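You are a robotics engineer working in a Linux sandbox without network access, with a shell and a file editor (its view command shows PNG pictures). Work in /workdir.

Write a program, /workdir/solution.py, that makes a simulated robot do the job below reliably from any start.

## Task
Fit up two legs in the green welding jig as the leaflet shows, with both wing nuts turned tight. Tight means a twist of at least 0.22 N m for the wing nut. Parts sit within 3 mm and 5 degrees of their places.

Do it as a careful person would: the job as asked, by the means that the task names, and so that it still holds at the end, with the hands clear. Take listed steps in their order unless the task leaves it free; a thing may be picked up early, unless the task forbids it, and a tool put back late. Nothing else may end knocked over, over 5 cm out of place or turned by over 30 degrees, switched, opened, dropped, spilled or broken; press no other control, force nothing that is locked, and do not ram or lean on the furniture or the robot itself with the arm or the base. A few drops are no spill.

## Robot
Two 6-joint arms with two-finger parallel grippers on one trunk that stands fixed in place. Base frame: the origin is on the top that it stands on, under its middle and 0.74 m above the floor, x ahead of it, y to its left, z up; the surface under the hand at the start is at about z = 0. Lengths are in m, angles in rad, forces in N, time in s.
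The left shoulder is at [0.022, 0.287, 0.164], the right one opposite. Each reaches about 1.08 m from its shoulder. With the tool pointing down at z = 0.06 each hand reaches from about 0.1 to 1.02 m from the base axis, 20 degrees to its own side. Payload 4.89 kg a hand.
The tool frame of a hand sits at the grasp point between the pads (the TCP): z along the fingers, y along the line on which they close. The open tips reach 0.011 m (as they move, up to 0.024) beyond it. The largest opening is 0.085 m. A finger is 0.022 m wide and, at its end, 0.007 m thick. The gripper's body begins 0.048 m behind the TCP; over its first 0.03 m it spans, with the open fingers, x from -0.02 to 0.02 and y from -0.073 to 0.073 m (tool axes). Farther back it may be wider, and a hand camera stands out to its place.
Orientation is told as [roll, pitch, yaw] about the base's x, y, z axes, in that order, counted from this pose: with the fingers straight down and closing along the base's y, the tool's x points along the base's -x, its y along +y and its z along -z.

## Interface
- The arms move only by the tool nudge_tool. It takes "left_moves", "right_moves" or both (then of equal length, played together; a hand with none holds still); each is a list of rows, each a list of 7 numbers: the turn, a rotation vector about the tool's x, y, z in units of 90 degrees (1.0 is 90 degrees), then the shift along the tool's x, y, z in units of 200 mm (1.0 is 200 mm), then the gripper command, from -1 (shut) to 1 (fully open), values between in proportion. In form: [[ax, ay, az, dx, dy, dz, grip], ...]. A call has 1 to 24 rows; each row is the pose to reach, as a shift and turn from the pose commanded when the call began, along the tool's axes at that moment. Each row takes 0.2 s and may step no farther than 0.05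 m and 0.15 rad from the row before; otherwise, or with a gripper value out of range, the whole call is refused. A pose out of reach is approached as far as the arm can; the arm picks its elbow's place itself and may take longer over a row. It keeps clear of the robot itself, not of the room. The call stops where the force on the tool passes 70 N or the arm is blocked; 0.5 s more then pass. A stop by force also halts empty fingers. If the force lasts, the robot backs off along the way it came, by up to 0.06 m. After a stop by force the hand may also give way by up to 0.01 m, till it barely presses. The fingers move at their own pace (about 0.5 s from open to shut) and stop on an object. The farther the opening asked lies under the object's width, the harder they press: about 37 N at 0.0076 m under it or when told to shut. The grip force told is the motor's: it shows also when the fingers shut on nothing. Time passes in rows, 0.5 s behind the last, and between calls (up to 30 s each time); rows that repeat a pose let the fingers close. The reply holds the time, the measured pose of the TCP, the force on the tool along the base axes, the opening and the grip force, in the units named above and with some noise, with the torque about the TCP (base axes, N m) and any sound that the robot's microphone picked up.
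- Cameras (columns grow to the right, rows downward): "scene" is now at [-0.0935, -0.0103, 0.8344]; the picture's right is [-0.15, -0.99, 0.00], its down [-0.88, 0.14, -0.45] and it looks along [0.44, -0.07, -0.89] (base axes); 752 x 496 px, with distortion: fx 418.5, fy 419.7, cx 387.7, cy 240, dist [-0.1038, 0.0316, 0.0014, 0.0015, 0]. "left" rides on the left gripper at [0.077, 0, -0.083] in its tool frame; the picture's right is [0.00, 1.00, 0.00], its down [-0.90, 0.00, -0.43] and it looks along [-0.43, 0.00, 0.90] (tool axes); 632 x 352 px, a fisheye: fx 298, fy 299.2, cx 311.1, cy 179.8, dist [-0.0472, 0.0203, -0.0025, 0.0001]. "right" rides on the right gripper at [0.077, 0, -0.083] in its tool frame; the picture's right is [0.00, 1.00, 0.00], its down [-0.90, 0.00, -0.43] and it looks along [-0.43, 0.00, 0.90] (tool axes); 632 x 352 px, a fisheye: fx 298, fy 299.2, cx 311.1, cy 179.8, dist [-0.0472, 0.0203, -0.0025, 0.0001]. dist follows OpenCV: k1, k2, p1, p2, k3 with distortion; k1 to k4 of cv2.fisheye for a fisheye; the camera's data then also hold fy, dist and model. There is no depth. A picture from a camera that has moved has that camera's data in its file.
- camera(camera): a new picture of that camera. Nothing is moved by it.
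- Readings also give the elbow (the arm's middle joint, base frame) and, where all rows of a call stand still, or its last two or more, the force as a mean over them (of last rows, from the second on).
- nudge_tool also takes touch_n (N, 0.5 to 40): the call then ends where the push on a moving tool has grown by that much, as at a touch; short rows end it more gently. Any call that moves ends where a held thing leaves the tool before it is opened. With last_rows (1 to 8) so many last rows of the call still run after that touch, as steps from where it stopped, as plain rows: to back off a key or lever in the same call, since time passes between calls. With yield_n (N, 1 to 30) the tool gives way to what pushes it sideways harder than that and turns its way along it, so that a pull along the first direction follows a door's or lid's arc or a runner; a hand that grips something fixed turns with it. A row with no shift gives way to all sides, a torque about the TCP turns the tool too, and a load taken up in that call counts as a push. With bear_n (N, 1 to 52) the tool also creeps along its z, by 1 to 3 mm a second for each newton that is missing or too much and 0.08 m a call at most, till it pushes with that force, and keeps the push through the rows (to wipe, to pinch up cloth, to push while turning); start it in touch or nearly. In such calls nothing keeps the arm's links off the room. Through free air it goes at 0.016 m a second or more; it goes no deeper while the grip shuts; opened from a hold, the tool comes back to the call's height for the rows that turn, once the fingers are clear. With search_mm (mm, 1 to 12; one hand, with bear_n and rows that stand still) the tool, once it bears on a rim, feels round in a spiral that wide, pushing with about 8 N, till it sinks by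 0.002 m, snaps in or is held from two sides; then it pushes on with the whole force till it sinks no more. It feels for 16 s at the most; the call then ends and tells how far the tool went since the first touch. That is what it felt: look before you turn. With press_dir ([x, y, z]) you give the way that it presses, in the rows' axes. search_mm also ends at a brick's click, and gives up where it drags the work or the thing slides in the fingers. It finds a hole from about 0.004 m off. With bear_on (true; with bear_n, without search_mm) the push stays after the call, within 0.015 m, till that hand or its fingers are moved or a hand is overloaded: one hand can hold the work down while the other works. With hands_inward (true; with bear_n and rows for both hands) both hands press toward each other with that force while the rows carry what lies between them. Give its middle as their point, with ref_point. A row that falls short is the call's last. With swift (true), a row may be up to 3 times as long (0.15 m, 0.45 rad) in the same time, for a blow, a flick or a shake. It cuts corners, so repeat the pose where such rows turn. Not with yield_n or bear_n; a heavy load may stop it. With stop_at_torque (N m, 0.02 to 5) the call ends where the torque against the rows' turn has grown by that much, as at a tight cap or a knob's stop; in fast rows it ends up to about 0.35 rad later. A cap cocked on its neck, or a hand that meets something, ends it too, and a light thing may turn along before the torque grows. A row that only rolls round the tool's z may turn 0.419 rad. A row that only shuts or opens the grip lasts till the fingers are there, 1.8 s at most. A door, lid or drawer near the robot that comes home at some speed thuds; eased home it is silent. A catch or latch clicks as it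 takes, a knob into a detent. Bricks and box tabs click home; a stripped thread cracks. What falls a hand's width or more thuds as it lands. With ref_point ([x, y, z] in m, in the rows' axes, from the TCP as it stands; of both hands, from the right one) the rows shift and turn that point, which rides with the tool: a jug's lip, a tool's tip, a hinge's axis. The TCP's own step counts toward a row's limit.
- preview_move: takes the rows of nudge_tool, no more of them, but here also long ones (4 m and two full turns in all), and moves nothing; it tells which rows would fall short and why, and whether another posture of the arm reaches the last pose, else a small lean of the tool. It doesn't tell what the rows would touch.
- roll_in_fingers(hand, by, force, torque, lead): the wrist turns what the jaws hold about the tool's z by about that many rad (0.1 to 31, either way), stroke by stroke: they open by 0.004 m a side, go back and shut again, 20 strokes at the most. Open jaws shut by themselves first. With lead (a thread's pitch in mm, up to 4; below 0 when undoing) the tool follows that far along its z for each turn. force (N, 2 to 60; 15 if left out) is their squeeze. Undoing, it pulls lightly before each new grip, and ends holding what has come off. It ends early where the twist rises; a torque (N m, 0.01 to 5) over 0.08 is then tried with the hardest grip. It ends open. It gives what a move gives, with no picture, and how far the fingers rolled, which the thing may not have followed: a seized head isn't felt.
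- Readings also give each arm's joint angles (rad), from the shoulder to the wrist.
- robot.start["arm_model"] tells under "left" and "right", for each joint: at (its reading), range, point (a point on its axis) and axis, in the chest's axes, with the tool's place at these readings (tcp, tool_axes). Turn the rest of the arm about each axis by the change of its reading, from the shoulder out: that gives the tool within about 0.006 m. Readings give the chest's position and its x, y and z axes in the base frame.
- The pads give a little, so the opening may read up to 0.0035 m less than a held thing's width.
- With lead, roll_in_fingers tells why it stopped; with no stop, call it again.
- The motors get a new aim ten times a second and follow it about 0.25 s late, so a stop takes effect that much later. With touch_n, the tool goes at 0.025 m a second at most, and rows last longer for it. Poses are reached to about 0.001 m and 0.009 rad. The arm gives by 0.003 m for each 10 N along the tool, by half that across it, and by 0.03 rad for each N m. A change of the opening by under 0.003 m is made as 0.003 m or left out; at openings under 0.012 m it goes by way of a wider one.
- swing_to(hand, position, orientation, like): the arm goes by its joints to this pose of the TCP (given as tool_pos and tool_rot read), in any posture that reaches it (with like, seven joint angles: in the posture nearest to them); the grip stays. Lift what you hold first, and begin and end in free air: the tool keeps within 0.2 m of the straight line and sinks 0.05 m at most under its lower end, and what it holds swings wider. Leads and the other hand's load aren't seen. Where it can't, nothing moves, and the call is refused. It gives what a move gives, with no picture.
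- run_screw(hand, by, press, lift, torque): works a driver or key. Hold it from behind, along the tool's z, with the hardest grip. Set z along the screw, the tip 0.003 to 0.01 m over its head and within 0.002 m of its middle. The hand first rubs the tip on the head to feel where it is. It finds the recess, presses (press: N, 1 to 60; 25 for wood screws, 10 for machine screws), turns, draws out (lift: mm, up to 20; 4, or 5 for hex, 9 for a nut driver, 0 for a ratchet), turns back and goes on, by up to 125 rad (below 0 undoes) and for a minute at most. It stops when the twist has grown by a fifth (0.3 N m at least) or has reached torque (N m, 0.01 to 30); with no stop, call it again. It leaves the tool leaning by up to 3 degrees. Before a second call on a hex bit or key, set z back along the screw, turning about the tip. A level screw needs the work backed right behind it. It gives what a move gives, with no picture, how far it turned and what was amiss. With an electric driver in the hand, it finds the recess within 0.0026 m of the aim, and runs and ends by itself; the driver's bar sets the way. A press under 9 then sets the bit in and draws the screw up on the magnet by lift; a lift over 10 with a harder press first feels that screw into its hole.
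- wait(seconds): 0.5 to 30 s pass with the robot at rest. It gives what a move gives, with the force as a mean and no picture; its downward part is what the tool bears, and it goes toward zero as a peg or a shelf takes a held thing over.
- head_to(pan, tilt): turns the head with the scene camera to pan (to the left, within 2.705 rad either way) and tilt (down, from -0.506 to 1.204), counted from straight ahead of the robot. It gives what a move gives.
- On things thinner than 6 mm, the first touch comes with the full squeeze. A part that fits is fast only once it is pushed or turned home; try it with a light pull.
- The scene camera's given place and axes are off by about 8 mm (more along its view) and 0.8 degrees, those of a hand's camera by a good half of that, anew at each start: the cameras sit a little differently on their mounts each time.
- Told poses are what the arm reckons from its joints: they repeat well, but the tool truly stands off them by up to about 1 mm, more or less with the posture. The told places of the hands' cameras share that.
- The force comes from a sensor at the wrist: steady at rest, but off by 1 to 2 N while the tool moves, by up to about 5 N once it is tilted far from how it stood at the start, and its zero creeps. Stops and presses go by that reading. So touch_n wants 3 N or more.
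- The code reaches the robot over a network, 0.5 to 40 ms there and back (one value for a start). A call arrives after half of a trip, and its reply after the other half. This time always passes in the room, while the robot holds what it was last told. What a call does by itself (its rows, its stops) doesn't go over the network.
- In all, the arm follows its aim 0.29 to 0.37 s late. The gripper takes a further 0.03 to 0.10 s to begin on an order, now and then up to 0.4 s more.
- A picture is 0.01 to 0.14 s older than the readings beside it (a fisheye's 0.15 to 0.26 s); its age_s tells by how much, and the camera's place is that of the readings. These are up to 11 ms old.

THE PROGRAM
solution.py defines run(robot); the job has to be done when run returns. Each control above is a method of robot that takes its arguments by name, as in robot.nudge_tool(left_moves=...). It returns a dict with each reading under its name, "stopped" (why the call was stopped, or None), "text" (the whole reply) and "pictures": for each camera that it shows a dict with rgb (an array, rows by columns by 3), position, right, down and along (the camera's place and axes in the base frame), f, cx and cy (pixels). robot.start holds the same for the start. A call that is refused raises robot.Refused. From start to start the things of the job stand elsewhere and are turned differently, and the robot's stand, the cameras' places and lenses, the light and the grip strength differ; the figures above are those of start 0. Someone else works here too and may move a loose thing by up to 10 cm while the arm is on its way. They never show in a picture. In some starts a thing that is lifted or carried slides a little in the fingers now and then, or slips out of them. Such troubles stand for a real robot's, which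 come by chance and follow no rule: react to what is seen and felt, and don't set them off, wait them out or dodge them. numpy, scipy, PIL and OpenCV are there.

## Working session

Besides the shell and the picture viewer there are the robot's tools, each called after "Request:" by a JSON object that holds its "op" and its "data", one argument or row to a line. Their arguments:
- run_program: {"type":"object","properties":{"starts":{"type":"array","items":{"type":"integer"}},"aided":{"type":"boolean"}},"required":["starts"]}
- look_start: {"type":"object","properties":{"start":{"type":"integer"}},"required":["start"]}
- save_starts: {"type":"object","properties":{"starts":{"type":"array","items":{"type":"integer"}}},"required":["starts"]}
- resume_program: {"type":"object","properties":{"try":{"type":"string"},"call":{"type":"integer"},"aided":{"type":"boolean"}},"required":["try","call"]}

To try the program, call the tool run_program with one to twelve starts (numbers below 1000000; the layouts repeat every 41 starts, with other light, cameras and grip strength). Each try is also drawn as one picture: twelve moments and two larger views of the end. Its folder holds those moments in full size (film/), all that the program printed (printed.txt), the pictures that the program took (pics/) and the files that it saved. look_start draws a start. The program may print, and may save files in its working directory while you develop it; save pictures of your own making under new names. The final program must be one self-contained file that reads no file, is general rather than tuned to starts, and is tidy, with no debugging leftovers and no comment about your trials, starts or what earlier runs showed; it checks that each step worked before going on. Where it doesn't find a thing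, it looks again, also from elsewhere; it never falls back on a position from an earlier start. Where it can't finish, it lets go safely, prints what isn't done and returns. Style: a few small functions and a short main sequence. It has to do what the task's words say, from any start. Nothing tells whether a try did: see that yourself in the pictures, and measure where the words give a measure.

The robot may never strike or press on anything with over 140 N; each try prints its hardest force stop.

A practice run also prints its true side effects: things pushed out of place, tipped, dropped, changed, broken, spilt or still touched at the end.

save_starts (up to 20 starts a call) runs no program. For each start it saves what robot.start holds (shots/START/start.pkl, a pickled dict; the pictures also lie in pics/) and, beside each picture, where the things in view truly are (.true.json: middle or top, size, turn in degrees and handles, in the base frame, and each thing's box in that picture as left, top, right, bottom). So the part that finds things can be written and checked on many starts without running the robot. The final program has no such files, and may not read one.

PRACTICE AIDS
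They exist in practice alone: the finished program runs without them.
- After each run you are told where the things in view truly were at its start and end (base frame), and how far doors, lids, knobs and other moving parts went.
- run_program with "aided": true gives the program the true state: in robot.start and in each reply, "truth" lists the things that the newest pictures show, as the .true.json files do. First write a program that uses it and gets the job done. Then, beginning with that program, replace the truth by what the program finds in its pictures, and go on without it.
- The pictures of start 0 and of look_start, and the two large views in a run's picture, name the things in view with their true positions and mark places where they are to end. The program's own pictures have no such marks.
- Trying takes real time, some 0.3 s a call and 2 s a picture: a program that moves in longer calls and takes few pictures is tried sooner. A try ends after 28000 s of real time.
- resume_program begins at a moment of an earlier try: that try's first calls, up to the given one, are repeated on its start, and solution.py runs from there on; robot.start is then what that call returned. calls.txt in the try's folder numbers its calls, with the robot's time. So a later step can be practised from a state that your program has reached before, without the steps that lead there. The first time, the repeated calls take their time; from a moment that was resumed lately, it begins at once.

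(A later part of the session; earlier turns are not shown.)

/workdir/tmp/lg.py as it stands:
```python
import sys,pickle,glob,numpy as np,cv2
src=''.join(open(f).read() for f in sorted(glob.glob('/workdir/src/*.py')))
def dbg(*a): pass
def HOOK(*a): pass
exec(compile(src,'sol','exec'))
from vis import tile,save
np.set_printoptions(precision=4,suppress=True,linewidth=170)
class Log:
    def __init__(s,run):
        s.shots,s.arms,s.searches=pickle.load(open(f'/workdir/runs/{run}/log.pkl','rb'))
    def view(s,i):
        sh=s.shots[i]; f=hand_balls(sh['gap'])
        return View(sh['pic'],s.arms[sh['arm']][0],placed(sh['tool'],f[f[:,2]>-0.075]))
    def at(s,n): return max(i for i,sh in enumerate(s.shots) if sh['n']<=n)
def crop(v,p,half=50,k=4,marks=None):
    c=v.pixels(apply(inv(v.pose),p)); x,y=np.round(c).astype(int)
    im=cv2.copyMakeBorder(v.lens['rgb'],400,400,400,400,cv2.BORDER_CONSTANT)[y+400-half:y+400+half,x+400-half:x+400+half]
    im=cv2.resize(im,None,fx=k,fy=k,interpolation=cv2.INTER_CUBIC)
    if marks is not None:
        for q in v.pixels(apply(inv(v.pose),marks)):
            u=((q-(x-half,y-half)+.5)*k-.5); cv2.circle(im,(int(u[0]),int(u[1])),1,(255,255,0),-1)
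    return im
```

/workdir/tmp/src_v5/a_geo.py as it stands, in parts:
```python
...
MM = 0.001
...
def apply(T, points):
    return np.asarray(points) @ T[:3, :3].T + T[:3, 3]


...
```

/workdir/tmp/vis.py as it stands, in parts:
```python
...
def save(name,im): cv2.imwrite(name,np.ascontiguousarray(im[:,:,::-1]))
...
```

Request:
{"op": "run_program", "data": {
  "starts": [59,119,89,46,50,53],
  "aided": true
}}

```text
start 59: the program ran to its end; ended at 1466 s after 665 calls; force stops 0; side effects: none; picture: runs/040_start59/film.png
truly, at the start (base frame, m): fixing plate middle [0.472, 0.257, 0.02], turned -108.0 degrees; short bar middle [0.225, 0.306, 0.008], turned -103.0 degrees; short bar middle [0.154, 0.245, 0.008], turned -63.0 degrees; long bar middle [0.476, -0.197, 0.065], turned -112.0 degrees; clamp bridge middle [0.441, -0.374, 0.01], turned -126.0 degrees; fixing plate middle [0.444, 0.172, 0.02], turned -108.0 degrees; short bar middle [0.261, 0.206, 0.008], turned -102.0 degrees; short bar middle [0.173, 0.101, 0.008], turned -82.0 degrees; long bar middle [0.453, -0.252, 0.065], turned -112.0 degrees; clamp bridge middle [0.17, 0.025, 0.01], turned 38.0 degrees; wing nut middle [0.268, -0.363, 0.009], turned 52.0 degrees; wing nut middle [0.153, -0.346, 0.009], turned 67.0 degrees; leaflet middle [0.663, -0.043, 0.133], turned -90.0 degrees; post block middle [0.465, -0.225, 0.014], turned -112.0 degrees; plate stand middle [0.458, 0.214, 0.012], turned -108.0 degrees
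truly, at the end (base frame, m): fixing plate middle [0.343, 0.027, 0.026], turned -91.0 degrees; short bar middle [0.331, -0.09, 0.032], turned -90.0 degrees; short bar middle [0.38, -0.14, 0.032], turned 0.0 degrees; long bar middle [0.38, -0.09, 0.084], turned -90.0 degrees; clamp bridge middle [0.343, 0.027, 0.038], turned -135.0 degrees; fixing plate middle [0.344, -0.127, 0.026], turned -89.0 degrees; short bar middle [0.33, -0.011, 0.032], turned 90.0 degrees; short bar middle [0.38, 0.039, 0.032], turned 0.0 degrees; long bar middle [0.38, -0.01, 0.084], turned -90.0 degrees; clamp bridge middle [0.344, -0.127, 0.038], turned 135.0 degrees; wing nut middle [0.343, 0.027, 0.06], turned 90.0 degrees; wing nut middle [0.343, -0.127, 0.06], turned -129.0 degrees; post block middle [0.465, -0.225, 0.014], turned -113.0 degrees; plate stand middle [0.458, 0.214, 0.012], turned -108.0 degrees
fitted 12 t 1465.5 calls 665 MB 411 cpu 124

start 119: the program ran to its end; ended at 1475 s after 672 calls; force stops 0; side effects: none; picture: runs/040_start119/film.png
truly, at the start (base frame, m): fixing plate middle [0.294, 0.246, 0.02], turned -99.0 degrees; short bar middle [0.233, 0.363, 0.008], turned -94.0 degrees; short bar middle [0.176, 0.277, 0.008], turned -64.0 degrees; long bar middle [0.302, -0.317, 0.065], turned -120.0 degrees; clamp bridge middle [0.039, -0.23, 0.01], turned 54.0 degrees; fixing plate middle [0.28, 0.157, 0.02], turned -99.0 degrees; short bar middle [0.074, 0.187, 0.008], turned -120.0 degrees; short bar middle [0.09, 0.1, 0.008], turned -124.0 degrees; long bar middle [0.272, -0.369, 0.065], turned -120.0 degrees; clamp bridge middle [0.368, -0.092, 0.01], turned 139.0 degrees; wing nut middle [0.094, -0.133, 0.009],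 turned 13.0 degrees; leaflet middle [0.548, -0.115, 0.133], turned -86.0 degrees; post block middle [0.287, -0.343, 0.014], turned -120.0 degrees; plate stand middle [0.287, 0.202, 0.012], turned -99.0 degrees
truly, at the end (base frame, m): fixing plate middle [0.243, 0.027, 0.026], turned -180.0 degrees; short bar middle [0.28, 0.04, 0.032], turned 180.0 degrees; short bar middle [0.231, -0.09, 0.032], turned 90.0 degrees; long bar middle [0.28, -0.01, 0.084], turned 0.0 degrees; clamp bridge middle [0.243, -0.127, 0.038], turned 135.0 degrees; fixing plate middle [0.244, -0.127, 0.026], turned -180.0 degrees; short bar middle [0.231, -0.01, 0.032], turned -90.0 degrees; short bar middle [0.28, -0.139, 0.032], turned 0.0 degrees; long bar middle [0.28, -0.09, 0.084], turned 0.0 degrees; clamp bridge middle [0.242, 0.027, 0.038], turned 45.0 degrees; wing nut middle [0.243, -0.127, 0.06], turned 5.0 degrees; wing nut middle [0.243, 0.027, 0.06], turned 144.0 degrees; post block middle [0.286, -0.343, 0.014], turned -120.0 degrees
fitted 12 t 1475.1 calls 672 MB 412 cpu 159

start 89: the program ran to its end; ended at 1321 s after 622 calls; force stops 0; side effects: none; picture: runs/040_start89/film.png
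truly, at the start (base frame, m): fixing plate middle [0.365, 0.266, 0.02], turned -57.0 degrees; short bar middle [0.191, 0.404, 0.008], turned -94.0 degrees; short bar middle [0.141, 0.326, 0.008], turned -81.0 degrees; long bar middle [0.366, -0.264, 0.065], turned -101.0 degrees; clamp bridge middle [0.226, -0.206, 0.01], turned 158.0 degrees; fixing plate middle [0.414, 0.19, 0.02], turned -57.0 degrees; short bar middle [0.11, 0.233, 0.008], turned -104.0 degrees; short bar middle [0.234, 0.239, 0.008], turned -95.0 degrees; long bar middle [0.355, -0.323, 0.065], turned -101.0 degrees; clamp bridge middle [0.165, 0.021, 0.01], turned -19.0 degrees; wing nut middle [0.078, -0.165, 0.009], turned -11.0 degrees; wing nut middle [0.169, -0.385, 0.009], turned 178.0 degrees; leaflet middle [0.592, -0.045, 0.133], turned -90.0 degrees; plate stand middle [0.39, 0.228, 0.012], turned -57.0 degrees; post block middle [0.36, -0.294, 0.014], turned -101.0 degrees
truly, at the end (base frame, m): fixing plate middle [0.294, 0.077, 0.026], turned 0.0 degrees; short bar middle [0.33, 0.09, 0.032], turned -180.0 degrees; short bar middle [0.33, -0.09, 0.032], turned 180.0 degrees; long bar middle [0.33, -0.04, 0.084], turned -90.0 degrees; clamp bridge middle [0.294, -0.077, 0.038], turned 135.0 degrees; fixing plate middle [0.293, -0.077, 0.026], turned 0.0 degrees; short bar middle [0.281, -0.041, 0.032], turned -90.0 degrees; short bar middle [0.281, 0.04, 0.032], turned -90.0 degrees; long bar middle [0.33, 0.04, 0.084], turned 90.0 degrees; clamp bridge middle [0.293, 0.077, 0.038], turned 45.0 degrees; wing nut middle [0.293, 0.077, 0.06], turned -173.0 degrees; wing nut middle [0.293, -0.077, 0.06], turned 126.0 degrees; post block middle [0.361, -0.294, 0.014], turned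 -101.0 degrees; plate stand middle [0.39, 0.228, 0.012], turned -57.0 degrees
fitted 12 t 1320.9 calls 622 MB 410 cpu 129

start 46: the program ran to its end; ended at 1690 s after 731 calls; force stops 0; side effects: none; picture: runs/040_start46/film.png
truly, at the start (base frame, m): fixing plate middle [0.321, 0.266, 0.02], turned -75.0 degrees; short bar middle [0.121, 0.178, 0.008], turned -69.0 degrees; short bar middle [0.223, 0.215, 0.008], turned -93.0 degrees; long bar middle [0.424, -0.246, 0.065], turned -107.0 degrees; clamp bridge middle [0.144, -0.178, 0.01], turned -161.0 degrees; fixing plate middle [0.344, 0.179, 0.02], turned -75.0 degrees; short bar middle [0.134, 0.057, 0.008], turned -104.0 degrees; short bar middle [0.148, -0.027, 0.008], turned -108.0 degrees; long bar middle [0.407, -0.303, 0.065], turned -107.0 degrees; clamp bridge middle [0.221, -0.413, 0.01], turned 99.0 degrees; wing nut middle [0.155, -0.244, 0.009], turned 141.0 degrees; wing nut middle [0.17, -0.305, 0.009], turned -139.0 degrees; post block middle [0.416, -0.275, 0.014], turned -107.0 degrees; leaflet middle [0.578, -0.142, 0.133], turned -89.0 degrees; plate stand middle [0.333, 0.222, 0.012], turned -75.0 degrees
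truly, at the end (base frame, m): fixing plate middle [0.293, -0.023, 0.026], turned 0.0 degrees; short bar middle [0.33, -0.189, 0.032], turned 0.0 degrees; short bar middle [0.33, -0.011, 0.032], turned 180.0 degrees; long bar middle [0.33, -0.14, 0.084], turned 0.0 degrees; clamp bridge middle [0.294, -0.023, 0.038], turned -135.0 degrees; fixing plate middle [0.293, -0.178, 0.026], turned -90.0 degrees; short bar middle [0.28, -0.059, 0.032], turned 90.0 degrees; short bar middle [0.28, -0.14, 0.032], turned -96.0 degrees; long bar middle [0.33, -0.06, 0.084], turned 90.0 degrees; clamp bridge middle [0.294, -0.177, 0.038], turned -45.0 degrees; wing nut middle [0.293, -0.023, 0.06], turned -136.0 degrees; wing nut middle [0.293, -0.177, 0.06], turned 89.0 degrees; post block middle [0.415, -0.278, 0.014], turned -107.0 degrees; plate stand middle [0.333, 0.222, 0.012], turned -75.0 degrees
fitted 12 t 1689.9 calls 731 MB 412 cpu 165

start 50: the program ran to its end; ended at 1218 s after 596 calls; force stops 0; side effects: none; picture: runs/040_start50/film.png
truly, at the start (base frame, m): fixing plate middle [0.47, 0.151, 0.02], turned -75.0 degrees; short bar middle [0.284, 0.26, 0.008], turned -93.0 degrees; short bar middle [0.299, 0.191, 0.008], turned -105.0 degrees; long bar middle [0.496, -0.249, 0.065], turned -88.0 degrees; clamp bridge middle [0.309, -0.396, 0.01], turned 30.0 degrees; fixing plate middle [0.493, 0.064, 0.02], turned -75.0 degrees; short bar middle [0.29, 0.135, 0.008], turned -69.0 degrees; short bar middle [0.363, 0.069, 0.008], turned -62.0 degrees; long bar middle [0.498, -0.309, 0.065], turned -88.0 degrees; clamp bridge middle [0.148, -0.161, 0.01], turned -75.0 degrees; wing nut middle [0.155, -0.508, 0.009], turned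 27.0 degrees; wing nut middle [0.473, -0.392, 0.009], turned 78.0 degrees; plate stand middle [0.481, 0.108, 0.012], turned -75.0 degrees; leaflet middle [0.658, -0.156, 0.133], turned -89.0 degrees; post block middle [0.497, -0.279, 0.014], turned -88.0 degrees
truly, at the end (base frame, m): fixing plate middle [0.344, -0.073, 0.026], turned -90.0 degrees; short bar middle [0.38, -0.239, 0.032], turned -180.0 degrees; short bar middle [0.38, -0.06, 0.032], turned 0.0 degrees; long bar middle [0.38, -0.19, 0.084], turned -90.0 degrees; clamp bridge middle [0.343, -0.073, 0.038], turned 45.0 degrees; fixing plate middle [0.342, -0.227, 0.026], turned 0.0 degrees; short bar middle [0.33, -0.11, 0.032], turned 90.0 degrees; short bar middle [0.331, -0.19, 0.032], turned -90.0 degrees; long bar middle [0.38, -0.11, 0.084], turned 180.0 degrees; clamp bridge middle [0.342, -0.227, 0.038], turned 135.0 degrees; wing nut middle [0.343, -0.073, 0.06], turned 125.0 degrees; wing nut middle [0.343, -0.227, 0.06], turned 119.0 degrees; post block middle [0.496, -0.279, 0.014], turned -89.0 degrees
fitted 12 t 1217.8 calls 596 MB 410 cpu 85

start 53: the program ran to its end; ended at 1532 s after 671 calls; force stops 0; side effects: none; picture: runs/040_start53/film.png
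truly, at the start (base frame, m): fixing plate middle [0.356, 0.442, 0.02], turned -92.0 degrees; short bar middle [0.171, 0.501, 0.008], turned -94.0 degrees; short bar middle [0.378, 0.51, 0.008], turned -69.0 degrees; long bar middle [0.348, -0.078, 0.065], turned -88.0 degrees; clamp bridge middle [0.461, 0.089, 0.01], turned -85.0 degrees; fixing plate middle [0.353, 0.352, 0.02], turned -92.0 degrees; short bar middle [0.163, 0.288, 0.008], turned -97.0 degrees; short bar middle [0.155, 0.227, 0.008], turned -96.0 degrees; long bar middle [0.35, -0.138, 0.065], turned -88.0 degrees; clamp bridge middle [0.541, -0.159, 0.01], turned -9.0 degrees; wing nut middle [0.248, 0.009, 0.008], turned -91.0 degrees; wing nut middle [0.112, -0.173, 0.009], turned -62.0 degrees; plate stand middle [0.355, 0.397, 0.012], turned -92.0 degrees; post block middle [0.349, -0.108, 0.014], turned -88.0 degrees; leaflet middle [0.626, 0.258, 0.133], turned -100.0 degrees
truly, at the end (base frame, m): fixing plate middle [0.343, 0.227, 0.026], turned 0.0 degrees; short bar middle [0.331, 0.11, 0.032], turned -90.0 degrees; short bar middle [0.331, 0.19, 0.032], turned 90.0 degrees; long bar middle [0.38, 0.19, 0.084], turned -180.0 degrees; clamp bridge middle [0.344, 0.226, 0.038], turned -135.0 degrees; fixing plate middle [0.344, 0.073, 0.026], turned 0.0 degrees; short bar middle [0.38, 0.06, 0.032], turned 0.0 degrees; short bar middle [0.381, 0.239, 0.032], turned 180.0 degrees; long bar middle [0.38, 0.11, 0.084], turned 0.0 degrees; clamp bridge middle [0.343, 0.072, 0.038], turned -45.0 degrees; wing nut middle [0.343, 0.073, 0.06], turned 80.0 degrees; wing nut middle [0.343, 0.227, 0.06], turned -134.0 degrees; plate stand middle [0.355, 0.397, 0.012], turned -92.0 degrees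; leaflet middle [0.626, 0.258, 0.133], turned -100.0 degrees
fitted 12 t 1531.8 calls 671 MB 412 cpu 244
```

```bash
cd /workdir/tmp && python3 sum.py 040 2>&1 | cut -c1-420; grep -n "TRUTH\|TROUBLE\|MOVE short" ../runs/040_start46/dev.txt | head -24 | cut -c1-170
```

```text
== 040_start46
   #185 short bar stopped in row 20 (right hand): the held thing left the tool; the commanded pose i | short bar right 0 0.51 [ 0.1492 -0.0272  0.    ] [ 0.4  -0.4
   #472 MEASURE wing nut 0.62 0.51 [ -0.6  -1.2  -0.5 -10.8 -25.5 388.9]
   #642 long bar it did not go home | long bar right 0 0.09 [ 0.4242 -0.2464  0.005 ] None [ 0. -0
   off 0.5 1.3 2.5 0.1 2.0 0.4 0.7 0.7 1.2(13,0.44) 1.3(13,0.47) 1.2 1.3
== 040_start50
   #113 short bar the fingers did not close on it | short bar right 0 0.21 [0.3625 0.0693 0.    ] None [-0.  0. 
   #429 wing nut it did not come to rest on the table | wing nut right 4 1.48 [ 0.4608 -0.3893  0.0084] [ 0.3915 -0.
   off 1.4 0.5 0.2 0.5 1.3 0.4 0.6 0.3 1.0(13,0.46) 1.1(13,0.52) 1.0 1.1
== 040_start53
   #425 wing nut the fingers met something on the way down | wing nut right 2 3.1 [0.2594 0.0076 0.0084] [ 0.42   -0.332 
   #435 wing nut the fingers met something on the way down | wing nut right 2 3.09 [0.2586 0.0077 0.0085] [ 0.4285 -0.328
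   #446 wing nut the fingers met something on the way down | wing nut left 2 3.27 [0.2586 0.0077 0.0085] [ 0.22   -0.132 
   #456 wing nut the fingers met something on the way down | wing nut left 2 3.24 [0.2599 0.0082 0.0086] [ 0.22   -0.132 
   #467 wing nut the fingers did not close on it | wing nut right 3 3.7 [0.2596 0.0086 0.0085] [ 0.4115 -0.3285
   #500 wing nut it did not come to rest on the table | wing nut right 3 1.66 [0.2208 0.0208 0.0084] [ 0.408  -0.32 
   off 0.6 1.2 0.1 0.7 0.1 0.8 1.2 1.0 1.5(13,0.48) 1.5(13,0.55) 0.3 1.5
== 040_start59
   #286 clamp bridge it did not go home | clamp bridge right 0 0.22 [0.17  0.025 0.   ] None [-0.  0. 
   #435 wing nut the fingers did not close on it | wing nut right 3 1.89 [ 0.1427 -0.3412  0.0084] [ 0.3715 -0.
   #461 wing nut the fingers met something on the way down | wing nut right 1 2.2 [ 0.1491 -0.3721  0.0084] [ 0.38 -0.42 
   #470 wing nut the fingers met something on the way down | wing nut right 1 2.31 [ 0.1493 -0.3718  0.0084] [ 0.38 -0.42
   #480 wing nut the fingers did not close on it | wing nut right 4 3.12 [ 0.1494 -0.3728  0.0084] [ 0.368  -0.
   off 1.3 1.2 1.4 0.4 0.7 0.1 0.6 0.8 0.6(13,0.49) 0.5(13,0.47) 0.5 0.4
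== 040_start89
   #449 MEASURE wing nut 0.62 0.67 [ -0.   -0.7   1.1 -11.   16.8 508.8]
   off 1.5 1.0 0.9 0.2 1.9 1.8 1.0 0.4 1.1(13,0.43) 1.0(13,0.47) 0.9 0.9
== 040_start119
   #110 short bar the fingers did not close on it | short bar left 0 0.43 [ 0.0756  0.1867 -0.    ] [0.44 0.4  0
   off 1.1 0.9 0.7 1.7 0.5 0.9 0.9 1.0 1.0(13,0.4) 0.7(13,0.45) 0.8 0.9
167:TRUTH placed [0.1 0.1 0.5] 0.0 0 [0.024, 0.027]
195:TRUTH placed [1.2 0.1 0.5] -90.0 0 [0.024, 0.027]
196:MOVE short bar right 0 0.96 [ 0.1344  0.0571 -0.    ] None [ 0.  0. -1.]
229:TRUTH placed [-1.8  1.7  0. ] 90.0 90 [0.024, 0.04]
230:MOVE short bar left 0 0.44 [ 0.2229  0.2142 -0.    ] [0.44 0.4  0.  ] [-0.26  0.01 -0.97]
252:MOVE short bar left 0 0.16 [0.44 0.4  0.  ] None [ 0. -0. -1.]
280:TRUTH placed [ 0.1 -0.1  0. ] 180.0 90 [0.024, 0.04]
281:MOVE short bar right 0 0.51 [ 0.1492 -0.0272  0.    ] [ 0.4  -0.48  0.  ] [-0.25  0.08 -0.97]
296:TROUBLE short bar stopped in row 20 (right hand): the held thing left the tool; the commanded pose is now the measured one
323:MOVE short bar right 0 0.11 [ 0.4656 -0.4993 -0.    ] None [ 0. -0. -1.]
352:TRUTH placed [-1.9  0.7  0. ] -166.0 90 [0.024, 0.04]
353:MOVE short bar left 0 0.82 [ 0.122  0.177 -0.   ] [0.5  0.36 0.  ] [-0.47 -0.18 -0.87]
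375:MOVE short bar left 0 0.3 [0.5  0.36 0.  ] None [-0.  0. -1.]
403:TRUTH placed [0.2 0.3 0. ] 0.0 90 [0.024, 0.04]
454:TRUTH placed [-0.   0.6  0.3] -135.0 0 [0.028, 0.048]
502:TRUTH placed [-0.1  0.6  0.3] -45.0 0 [0.028, 0.048]
652:TRUTH placed [-1.   0.6  0.3] -136.0 0 [0.048, 0.072]
803:TRUTH placed [-1.1  0.6  0.3] 89.0 0 [0.048, 0.072]
832:TRUTH placed [-1.   0.6  0. ] 90.0 0 [0.024, 0.144]
866:TROUBLE long bar it did not go home
1022:TRUTH placed [-1.1  0.6  0. ] 0.0 0 [0.024, 0.144]
```

```bash
cd /workdir && for s in 59:424:500 53:415:545 50:415:450; do IFS=: read n a b <<<$s; echo == $n; awk -v a=$a -v b=$b '/^#/{k=substr($1,2)+0} k>=a&&k<=b' runs/040_start$n/dev.txt | grep -v "camera\|wait \|FOUND.*False\|FOUND wing nut . 0.[0-5]" | sed 's/ T \[[^]]*\]//' | awk '!/^#/ || /touch|gap 0.0[01]|stop|short/' | cut -c1-215 | head -42; done
```

```text
== 59
MEASURE wing nut 0.71 0.92 [  0.1  -0.1   1.    5.7  -6.3 515.8]
TRUTH placed [-0.4 -0.3  0.3] 90.0 0 [0.048, 0.072]
MOVE wing nut right 3 1.89 [ 0.1427 -0.3412  0.0084] [ 0.3715 -0.4115  0.0084] [-0.39 -0.42 -0.82]
MEASURE wing nut 0.9 0.89 [ -0.   -1.1   0.7 -21.5  -0.1 -18.4]
#434 t956.5 nudge r 8 {'touch_n': 6} [0.1667, -0.3287, 0.0273] [0.004, -0.612, -2.309] F [-0.4, -1.3, 2.8] gap 0.0289 0.0
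TROUBLE wing nut the fingers did not close on it
#436 t959.1 nudge r 2  [0.1667, -0.3287, 0.0272] [0.004, -0.612, -2.309] F [-0.1, -1.4, 2.9] gap 0.0119 0.0
#437 t960.9 nudge r 6  [0.1816, -0.3118, 0.0908] [0.004, -0.611, -2.309] F [-0.7, -1.5, 2.3] gap 0.0119 0.1
#438 t966.5 nudge r 24  [0.1984, -0.3161, 0.1669] [-0.275, 0.283, -0.009] F [-0.8, -1.5, 1.9] gap 0.0119 0.1
#439 t969.3 nudge r 11  [0.2065, -0.3176, 0.1662] [0.092, 0.286, 1.095] F [-0.6, -0.9, 1.3] gap 0.0119 0.1
#442 t973.5 nudge r 12  [0.2362, -0.3386, 0.1702] [0.297, 0.009, 1.551] F [-0.8, -1.2, 0.7] gap 0.0119 0.0
#445 t977.3 nudge r 10  [0.2166, -0.2942, 0.1901] [-0.004, -0.002, 2.023] F [-0.5, -1.7, 0.5] gap 0.0119 0.1
#448 t980.3 nudge r 6  [0.1704, -0.2462, 0.1902] [0.004, -0.002, 2.492] F [0.0, -1.3, 1.0] gap 0.0119 0.1
#451 t984.2 nudge r 11  [0.191, -0.2748, 0.1896] [0.0, -0.003, 1.397] F [-0.6, -0.6, 0.8] gap 0.0119 0.1
SEARCH [ 0.1559 -0.3478  0.0097] [([0.343, 0.027, 0.06], 90.0, 0, [0.048, 0.072]), ([0.156, -0.363, 0.008], 142.0, 90, [-0.004, 0.021])]
SEARCHNO 0
FOUND wing nut 1 0.95 [ 0.1577 -0.3612  0.01  ] True
MOVE wing nut right 1 2.2 [ 0.1491 -0.3721  0.0084] [ 0.38 -0.42  0.  ] [-0.5  -0.65 -0.57]
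MEASURE wing nut 0.93 0.94 [-0.  -0.   0.3 11.9  0.1 26.5]
#460 t1005.2 nudge r 2  [0.1692, -0.3453, 0.0577] [0.002, 0.962, 0.909] F [-0.7, -2.2, 4.2] gap 0.052 0.0 right hand out of reach, approached as far as the arm can: row 2 (row 2: the arm would meet the robot's body;
TROUBLE wing nut the fingers met something on the way down
MOVE wing nut right 1 2.31 [ 0.1493 -0.3718  0.0084] [ 0.38 -0.42  0.  ] [-0.44 -0.56 -0.71]
MEASURE wing nut 0.92 0.83 [ -0.1  -0.7  -0.7 -43.9   8.6 -11.3]
#469 t1036.5 nudge r 2  [0.1694, -0.345, 0.0635] [-0.002, -0.785, -2.206] F [0.0, -1.5, 2.5] gap 0.052 0.0 right hand out of reach, approached as far as the arm can: row 2 (row 2: the arm would meet the robot's body
TROUBLE wing nut the fingers met something on the way down
MOVE wing nut right 4 3.12 [ 0.1494 -0.3728  0.0084] [ 0.368  -0.42    0.0084] [-0.79  0.22 -0.57]
MEASURE wing nut 0.87 0.91 [ 0.2  0.7  1.  35.5 -9.4 60.6]
#479 t1066.0 nudge r 8 {'touch_n': 6} [0.1831, -0.3735, 0.024] [0.002, 0.957, -0.304] F [-1.0, -4.0, 1.5] gap 0.0279 0.0
TROUBLE wing nut the fingers did not close on it
#481 t1068.5 nudge r 2  [0.1831, -0.3735, 0.0239] [0.002, 0.957, -0.304] F [-1.0, -4.2, 1.5] gap 0.0119 0.1
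#482 t1070.6 nudge r 7  [0.2147, -0.3833, 0.0765] [0.002, 0.953, -0.304] F [-1.0, -3.7, 0.9] gap 0.0119 0.0
#483 t1075.7 nudge r 22  [0.1554, -0.2823, 0.1372] [0.412, 0.379, 1.65] F [0.4, -1.5, 2.5] gap 0.0119 0.0
#486 t1079.3 nudge r 9  [0.1606, -0.2845, 0.1665] [0.288, 0.091, 2.052] F [0.2, -1.0, 1.3] gap 0.0119 0.0
#489 t1083.7 nudge r 13  [0.0827, -0.2594, 0.1726] [0.299, -0.047, -2.995] F [0.7, -1.1, 1.2] gap 0.0119 0.1
#492 t1087.9 nudge r 12  [0.1171, -0.2286, 0.1899] [0.002, 0.0, 2.201] F [-0.1, -1.2, 1.2] gap 0.0119 0.1
#495 t1091.5 nudge r 9  [0.117, -0.2357, 0.1651] [0.269, 0.131, 1.909] F [-0.8, -1.3, 1.7] gap 0.0119 0.1
SEARCH [ 0.1583 -0.361   0.0101] [([0.343, 0.027, 0.06], 90.0, 0, [0.048, 0.072]), ([0.15, -0.336, 0.008], -66.0, 90, [-0.004, 0.021])]
SEARCHNO 1
FOUND wing nut 1 0.96 [ 0.1479 -0.3367  0.01  ] True
MOVE wing nut right 2 2.48 [ 0.1607 -0.3315  0.0084] [ 0.38   -0.432   0.0084] [ 0.33 -0.75 -0.57]
== 53
MEASURE wing nut 0.73 0.75 [  0.4  -0.1   1.5   1.3  -7.1 527.5]
TRUTH placed [1.  1.1 0.3] -134.0 0 [0.048, 0.072]
MOVE wing nut right 2 3.1 [0.2594 0.0076 0.0084] [ 0.42   -0.332   0.0084] [ 0.  0. -1.]
MEASURE wing nut 0.91 0.98 [ -0.1  -0.    0.7 -27.7   9.6  24.6]
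#424 t899.0 nudge r 8 {'touch_n': 6} [0.2538, 0.0093, 0.0413] [0.0, -0.002, 1.567] F [0.5, -0.3, 0.4] gap 0.022 0.2 stopped in row 8 (right hand): the force on the tool changed by as much as was asked; the commanded
TROUBLE wing nut the fingers met something on the way down
MOVE wing nut right 2 3.09 [0.2586 0.0077 0.0085] [ 0.4285 -0.3285  0.0084] [ 0.  0. -1.]
MEASURE wing nut 0.93 0.98 [  0.   -0.    0.1   0.    0.1 -34.5]
#434 t932.9 nudge r 8 {'touch_n': 6} [0.2528, 0.0092, 0.041] [0.002, -0.003, -1.576] F [-0.1, -0.5, 0.5] gap 0.022 0.2 stopped in row 8 (right hand): the force on the tool changed by as much as was asked; the comman
TROUBLE wing nut the fingers met something on the way down
MOVE wing nut left 2 3.27 [0.2586 0.0077 0.0085] [ 0.22   -0.132   0.0084] [ 0.  0. -1.]
MEASURE wing nut 0.94 1.0 [-0.2 -0.5 -1.4  5.9 -0.  -2.3]
#445 t986.2 nudge l 8 {'touch_n': 6} [0.2547, 0.0095, 0.0414] [-0.002, -0.002, -1.585] F [-1.1, 0.0, 2.6] gap 0.0229 0.0 stopped in row 8 (left hand): the force on the tool changed by as much as was asked; the comma
TROUBLE wing nut the fingers met something on the way down
MOVE wing nut left 2 3.24 [0.2599 0.0082 0.0086] [ 0.22   -0.132   0.0084] [ 0.  0. -1.]
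MEASURE wing nut 0.9 0.89 [-0.  -0.3  0.3  6.4 -0.1 26.9]
#455 t1032.6 nudge l 8 {'touch_n': 6} [0.2541, 0.0098, 0.0414] [0.002, -0.004, 1.55] F [-0.3, 0.4, 2.0] gap 0.0229 0.0 stopped in row 8 (left hand): the force on the tool changed by as much as was asked; the command
TROUBLE wing nut the fingers met something on the way down
MOVE wing nut right 3 3.7 [0.2596 0.0086 0.0085] [ 0.4115 -0.3285  0.0084] [ 0.05 -0.56 -0.83]
MEASURE wing nut 0.92 0.91 [ 0.2  0.9  1.1 -1.9 -0.1 25.1]
#466 t1076.5 nudge r 8 {'touch_n': 6} [0.239, -0.001, 0.0334] [-0.335, 0.499, 1.032] F [-0.5, 0.0, 0.7] gap 0.0279 0.0
TROUBLE wing nut the fingers did not close on it
#468 t1079.1 nudge r 2  [0.239, -0.001, 0.0333] [-0.335, 0.499, 1.04] F [-0.5, 0.1, 0.6] gap 0.0121 0.0
#469 t1081.3 nudge r 8  [0.2373, 0.0211, 0.0962] [-0.335, 0.497, 1.04] F [-0.1, 0.7, 0.1] gap 0.0121 0.1
#470 t1084.6 nudge r 13  [0.3119, -0.122, 0.1897] [0.002, 0.0, 0.569] F [0.4, 0.1, -0.4] gap 0.0121 0.0
#473 t1088.7 nudge r 12  [0.3222, -0.0626, 0.1896] [0.004, 0.003, 1.822] F [0.7, 0.0, 0.3] gap 0.0121 0.2
#476 t1092.9 nudge r 12  [0.2699, -0.0346, 0.1895] [-0.002, 0.0, 3.081] F [1.1, 0.3, -0.3] gap 0.0121 0.1
#479 t1098.8 nudge r 21  [0.2473, -0.0548, 0.1905] [0.005, 0.004, 0.569] F [1.0, 0.0, -0.1] gap 0.0121 0.1
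#480 t1103.7 nudge r 21  [0.2262, -0.0759, 0.1903] [-0.002, -0.002, -1.946] F [1.0, 0.4, -0.2] gap 0.0121 0.1
#483 t1108.4 nudge r 15  [0.2531, -0.1296, 0.1896] [-0.002, 0.005, -0.689] F [0.5, 0.1, 0.0] gap 0.0121 0.1
SEARCH [0.2445 0.0088 0.0102] [([0.224, 0.033, 0.008], 170.0, 90, [-0.004, 0.021]), ([0.343, 0.227, 0.06], -134.0, 0, [0.048, 0.072])]
SEARCHNO 0
FOUND wing nut 1 0.94 [0.223  0.0345 0.01  ] True
FOUND wing nut 1 0.61 [0.2499 0.0293 0.01  ] True
MOVE wing nut right 3 1.66 [0.2208 0.0208 0.0084] [ 0.408  -0.32    0.0084] [ 0. -0. -1.]
MEASURE wing nut 0.93 0.95 [ -0.   -0.2   0.   -3.   -0.  -13.8]
#494 t1148.5 nudge r 8 {'touch_n': 6} [0.2068, 0.0392, 0.0253] [0.002, 0.002, 2.607] F [0.6, -0.1, -0.3] gap 0.0279 0.1
#495 t1149.7 nudge r 2  [0.2068, 0.0392, 0.0254] [0.002, 0.002, 2.616] F [0.7, -0.3, 0.2] gap 0.0167 32.9
#496 t1151.6 nudge r 6  [0.2067, 0.0392, 0.0957] [0.002, 0.002, 2.616] F [0.8, -0.2, -0.8] gap 0.0167 33.0
#497 t1155.7 nudge r 17  [0.4238, -0.315, 0.0974] [0.072, -0.198, 1.212] F [0.6, -0.2, -0.9] gap 0.0167 32.8
#498 t1156.7 nudge r 2  [0.4234, -0.3066, 0.0577] [0.072, -0.195, 1.211] F [0.5, -0.1, 0.1] gap 0.0167 33.3
#499 t1158.2 nudge r 4 {'touch_n': 6} [0.4234, -0.3065, 0.0382] [0.072, -0.195, 1.211] F [0.9, -0.2, -0.6] gap 0.0167 32.5
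== 50
MEASURE wing nut 0.65 0.8 [ -0.3   0.3   0.7 -15.1   4.  516.3]
TRUTH placed [ 0.9 -0.1  0.3] 125.0 0 [0.048, 0.072]
MOVE wing nut right 4 1.48 [ 0.4608 -0.3893  0.0084] [ 0.3915 -0.4715  0.0084] [ 0. -0. -1.]
MEASURE wing nut 0.94 1.0 [ -0.    0.4   0.1   8.3  -0.  -17. ]
#423 t863.2 nudge r 8 {'touch_n': 6} [0.4724, -0.4074, 0.0283] [-0.002, 0.002, 1.73] F [-0.4, -0.4, 0.0] gap 0.028 0.0
#424 t864.4 nudge r 2  [0.4724, -0.4074, 0.0283] [0.0, 0.002, 1.73] F [-0.1, -0.4, -0.1] gap 0.0168 26.1
#425 t866.3 nudge r 6  [0.4721, -0.4072, 0.0985] [0.0, 0.002, 1.73] F [0.0, -0.5, -0.6] gap 0.0165 26.3
#426 t868.3 nudge r 7  [0.3899, -0.4944, 0.0982] [-0.01, -0.023, 1.145] F [-0.1, -0.5, -0.5] gap 0.0165 25.9
#427 t869.4 nudge r 2  [0.3904, -0.4936, 0.0586] [-0.01, -0.023, 1.146] F [0.0, -0.7, 0.2] gap 0.0165 25.9
#428 t871.0 nudge r 5 {'touch_n': 6} [0.391, -0.4938, 0.0378] [-0.01, -0.023, 1.145] F [-0.1, -0.5, -0.2] gap 0.0165 25.6
#429 t873.6 nudge r 17 {'touch_n': 3} [0.3907, -0.4939, 0.0272] [-0.012, -0.023, 1.145] F [0.1, -0.7, -0.5] gap 0.0132 26.3 stopped in row 10 (right hand): the force on the tool changed by as much as was asked; the 
SET [ 0.2 -0.5  0.6  2.2  3.2  0.3]
TROUBLE wing nut it did not come to rest on the table
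SEARCH [ 0.4018 -0.4818  0.0093] [([0.343, -0.073, 0.06], 125.0, 0, [0.048, 0.072]), ([0.408, -0.484, 0.008], 12.0, 90, [-0.004, 0.021])]
SEARCHNO 1
FOUND wing nut 1 0.89 [ 0.4073 -0.486   0.01  ] True
MOVE wing nut right 1 0.95 [ 0.4044 -0.4725  0.0084] [ 0.4  -0.48  0.  ] [-0.16  0.8  -0.57]
```

```bash
cd /workdir/tmp && cat > t12.py <<'E'
from lg import *
from PIL import Image
L=Log('040_start53'); J=L.arms['right'][1]
i=L.at(424); ims=[]
for k in (i-1,i,L.at(445)-1,L.at(466)):
    v=L.view(k); J=L.arms[L.shots[k]['arm']][1]
    m=apply(J,np.array([(-65+7*np.cos(a),-143+7*np.sin(a),z) for a in np.arange(8)*pi/4 for z in (12,)])*MM)
    ims.append(crop(v,apply(J,[-.072,-.142,.012]),65,3,m))
Image.fromarray(np.hstack(ims)).save('o.png')
E
python3 t12.py
```

```text
(no output)
```

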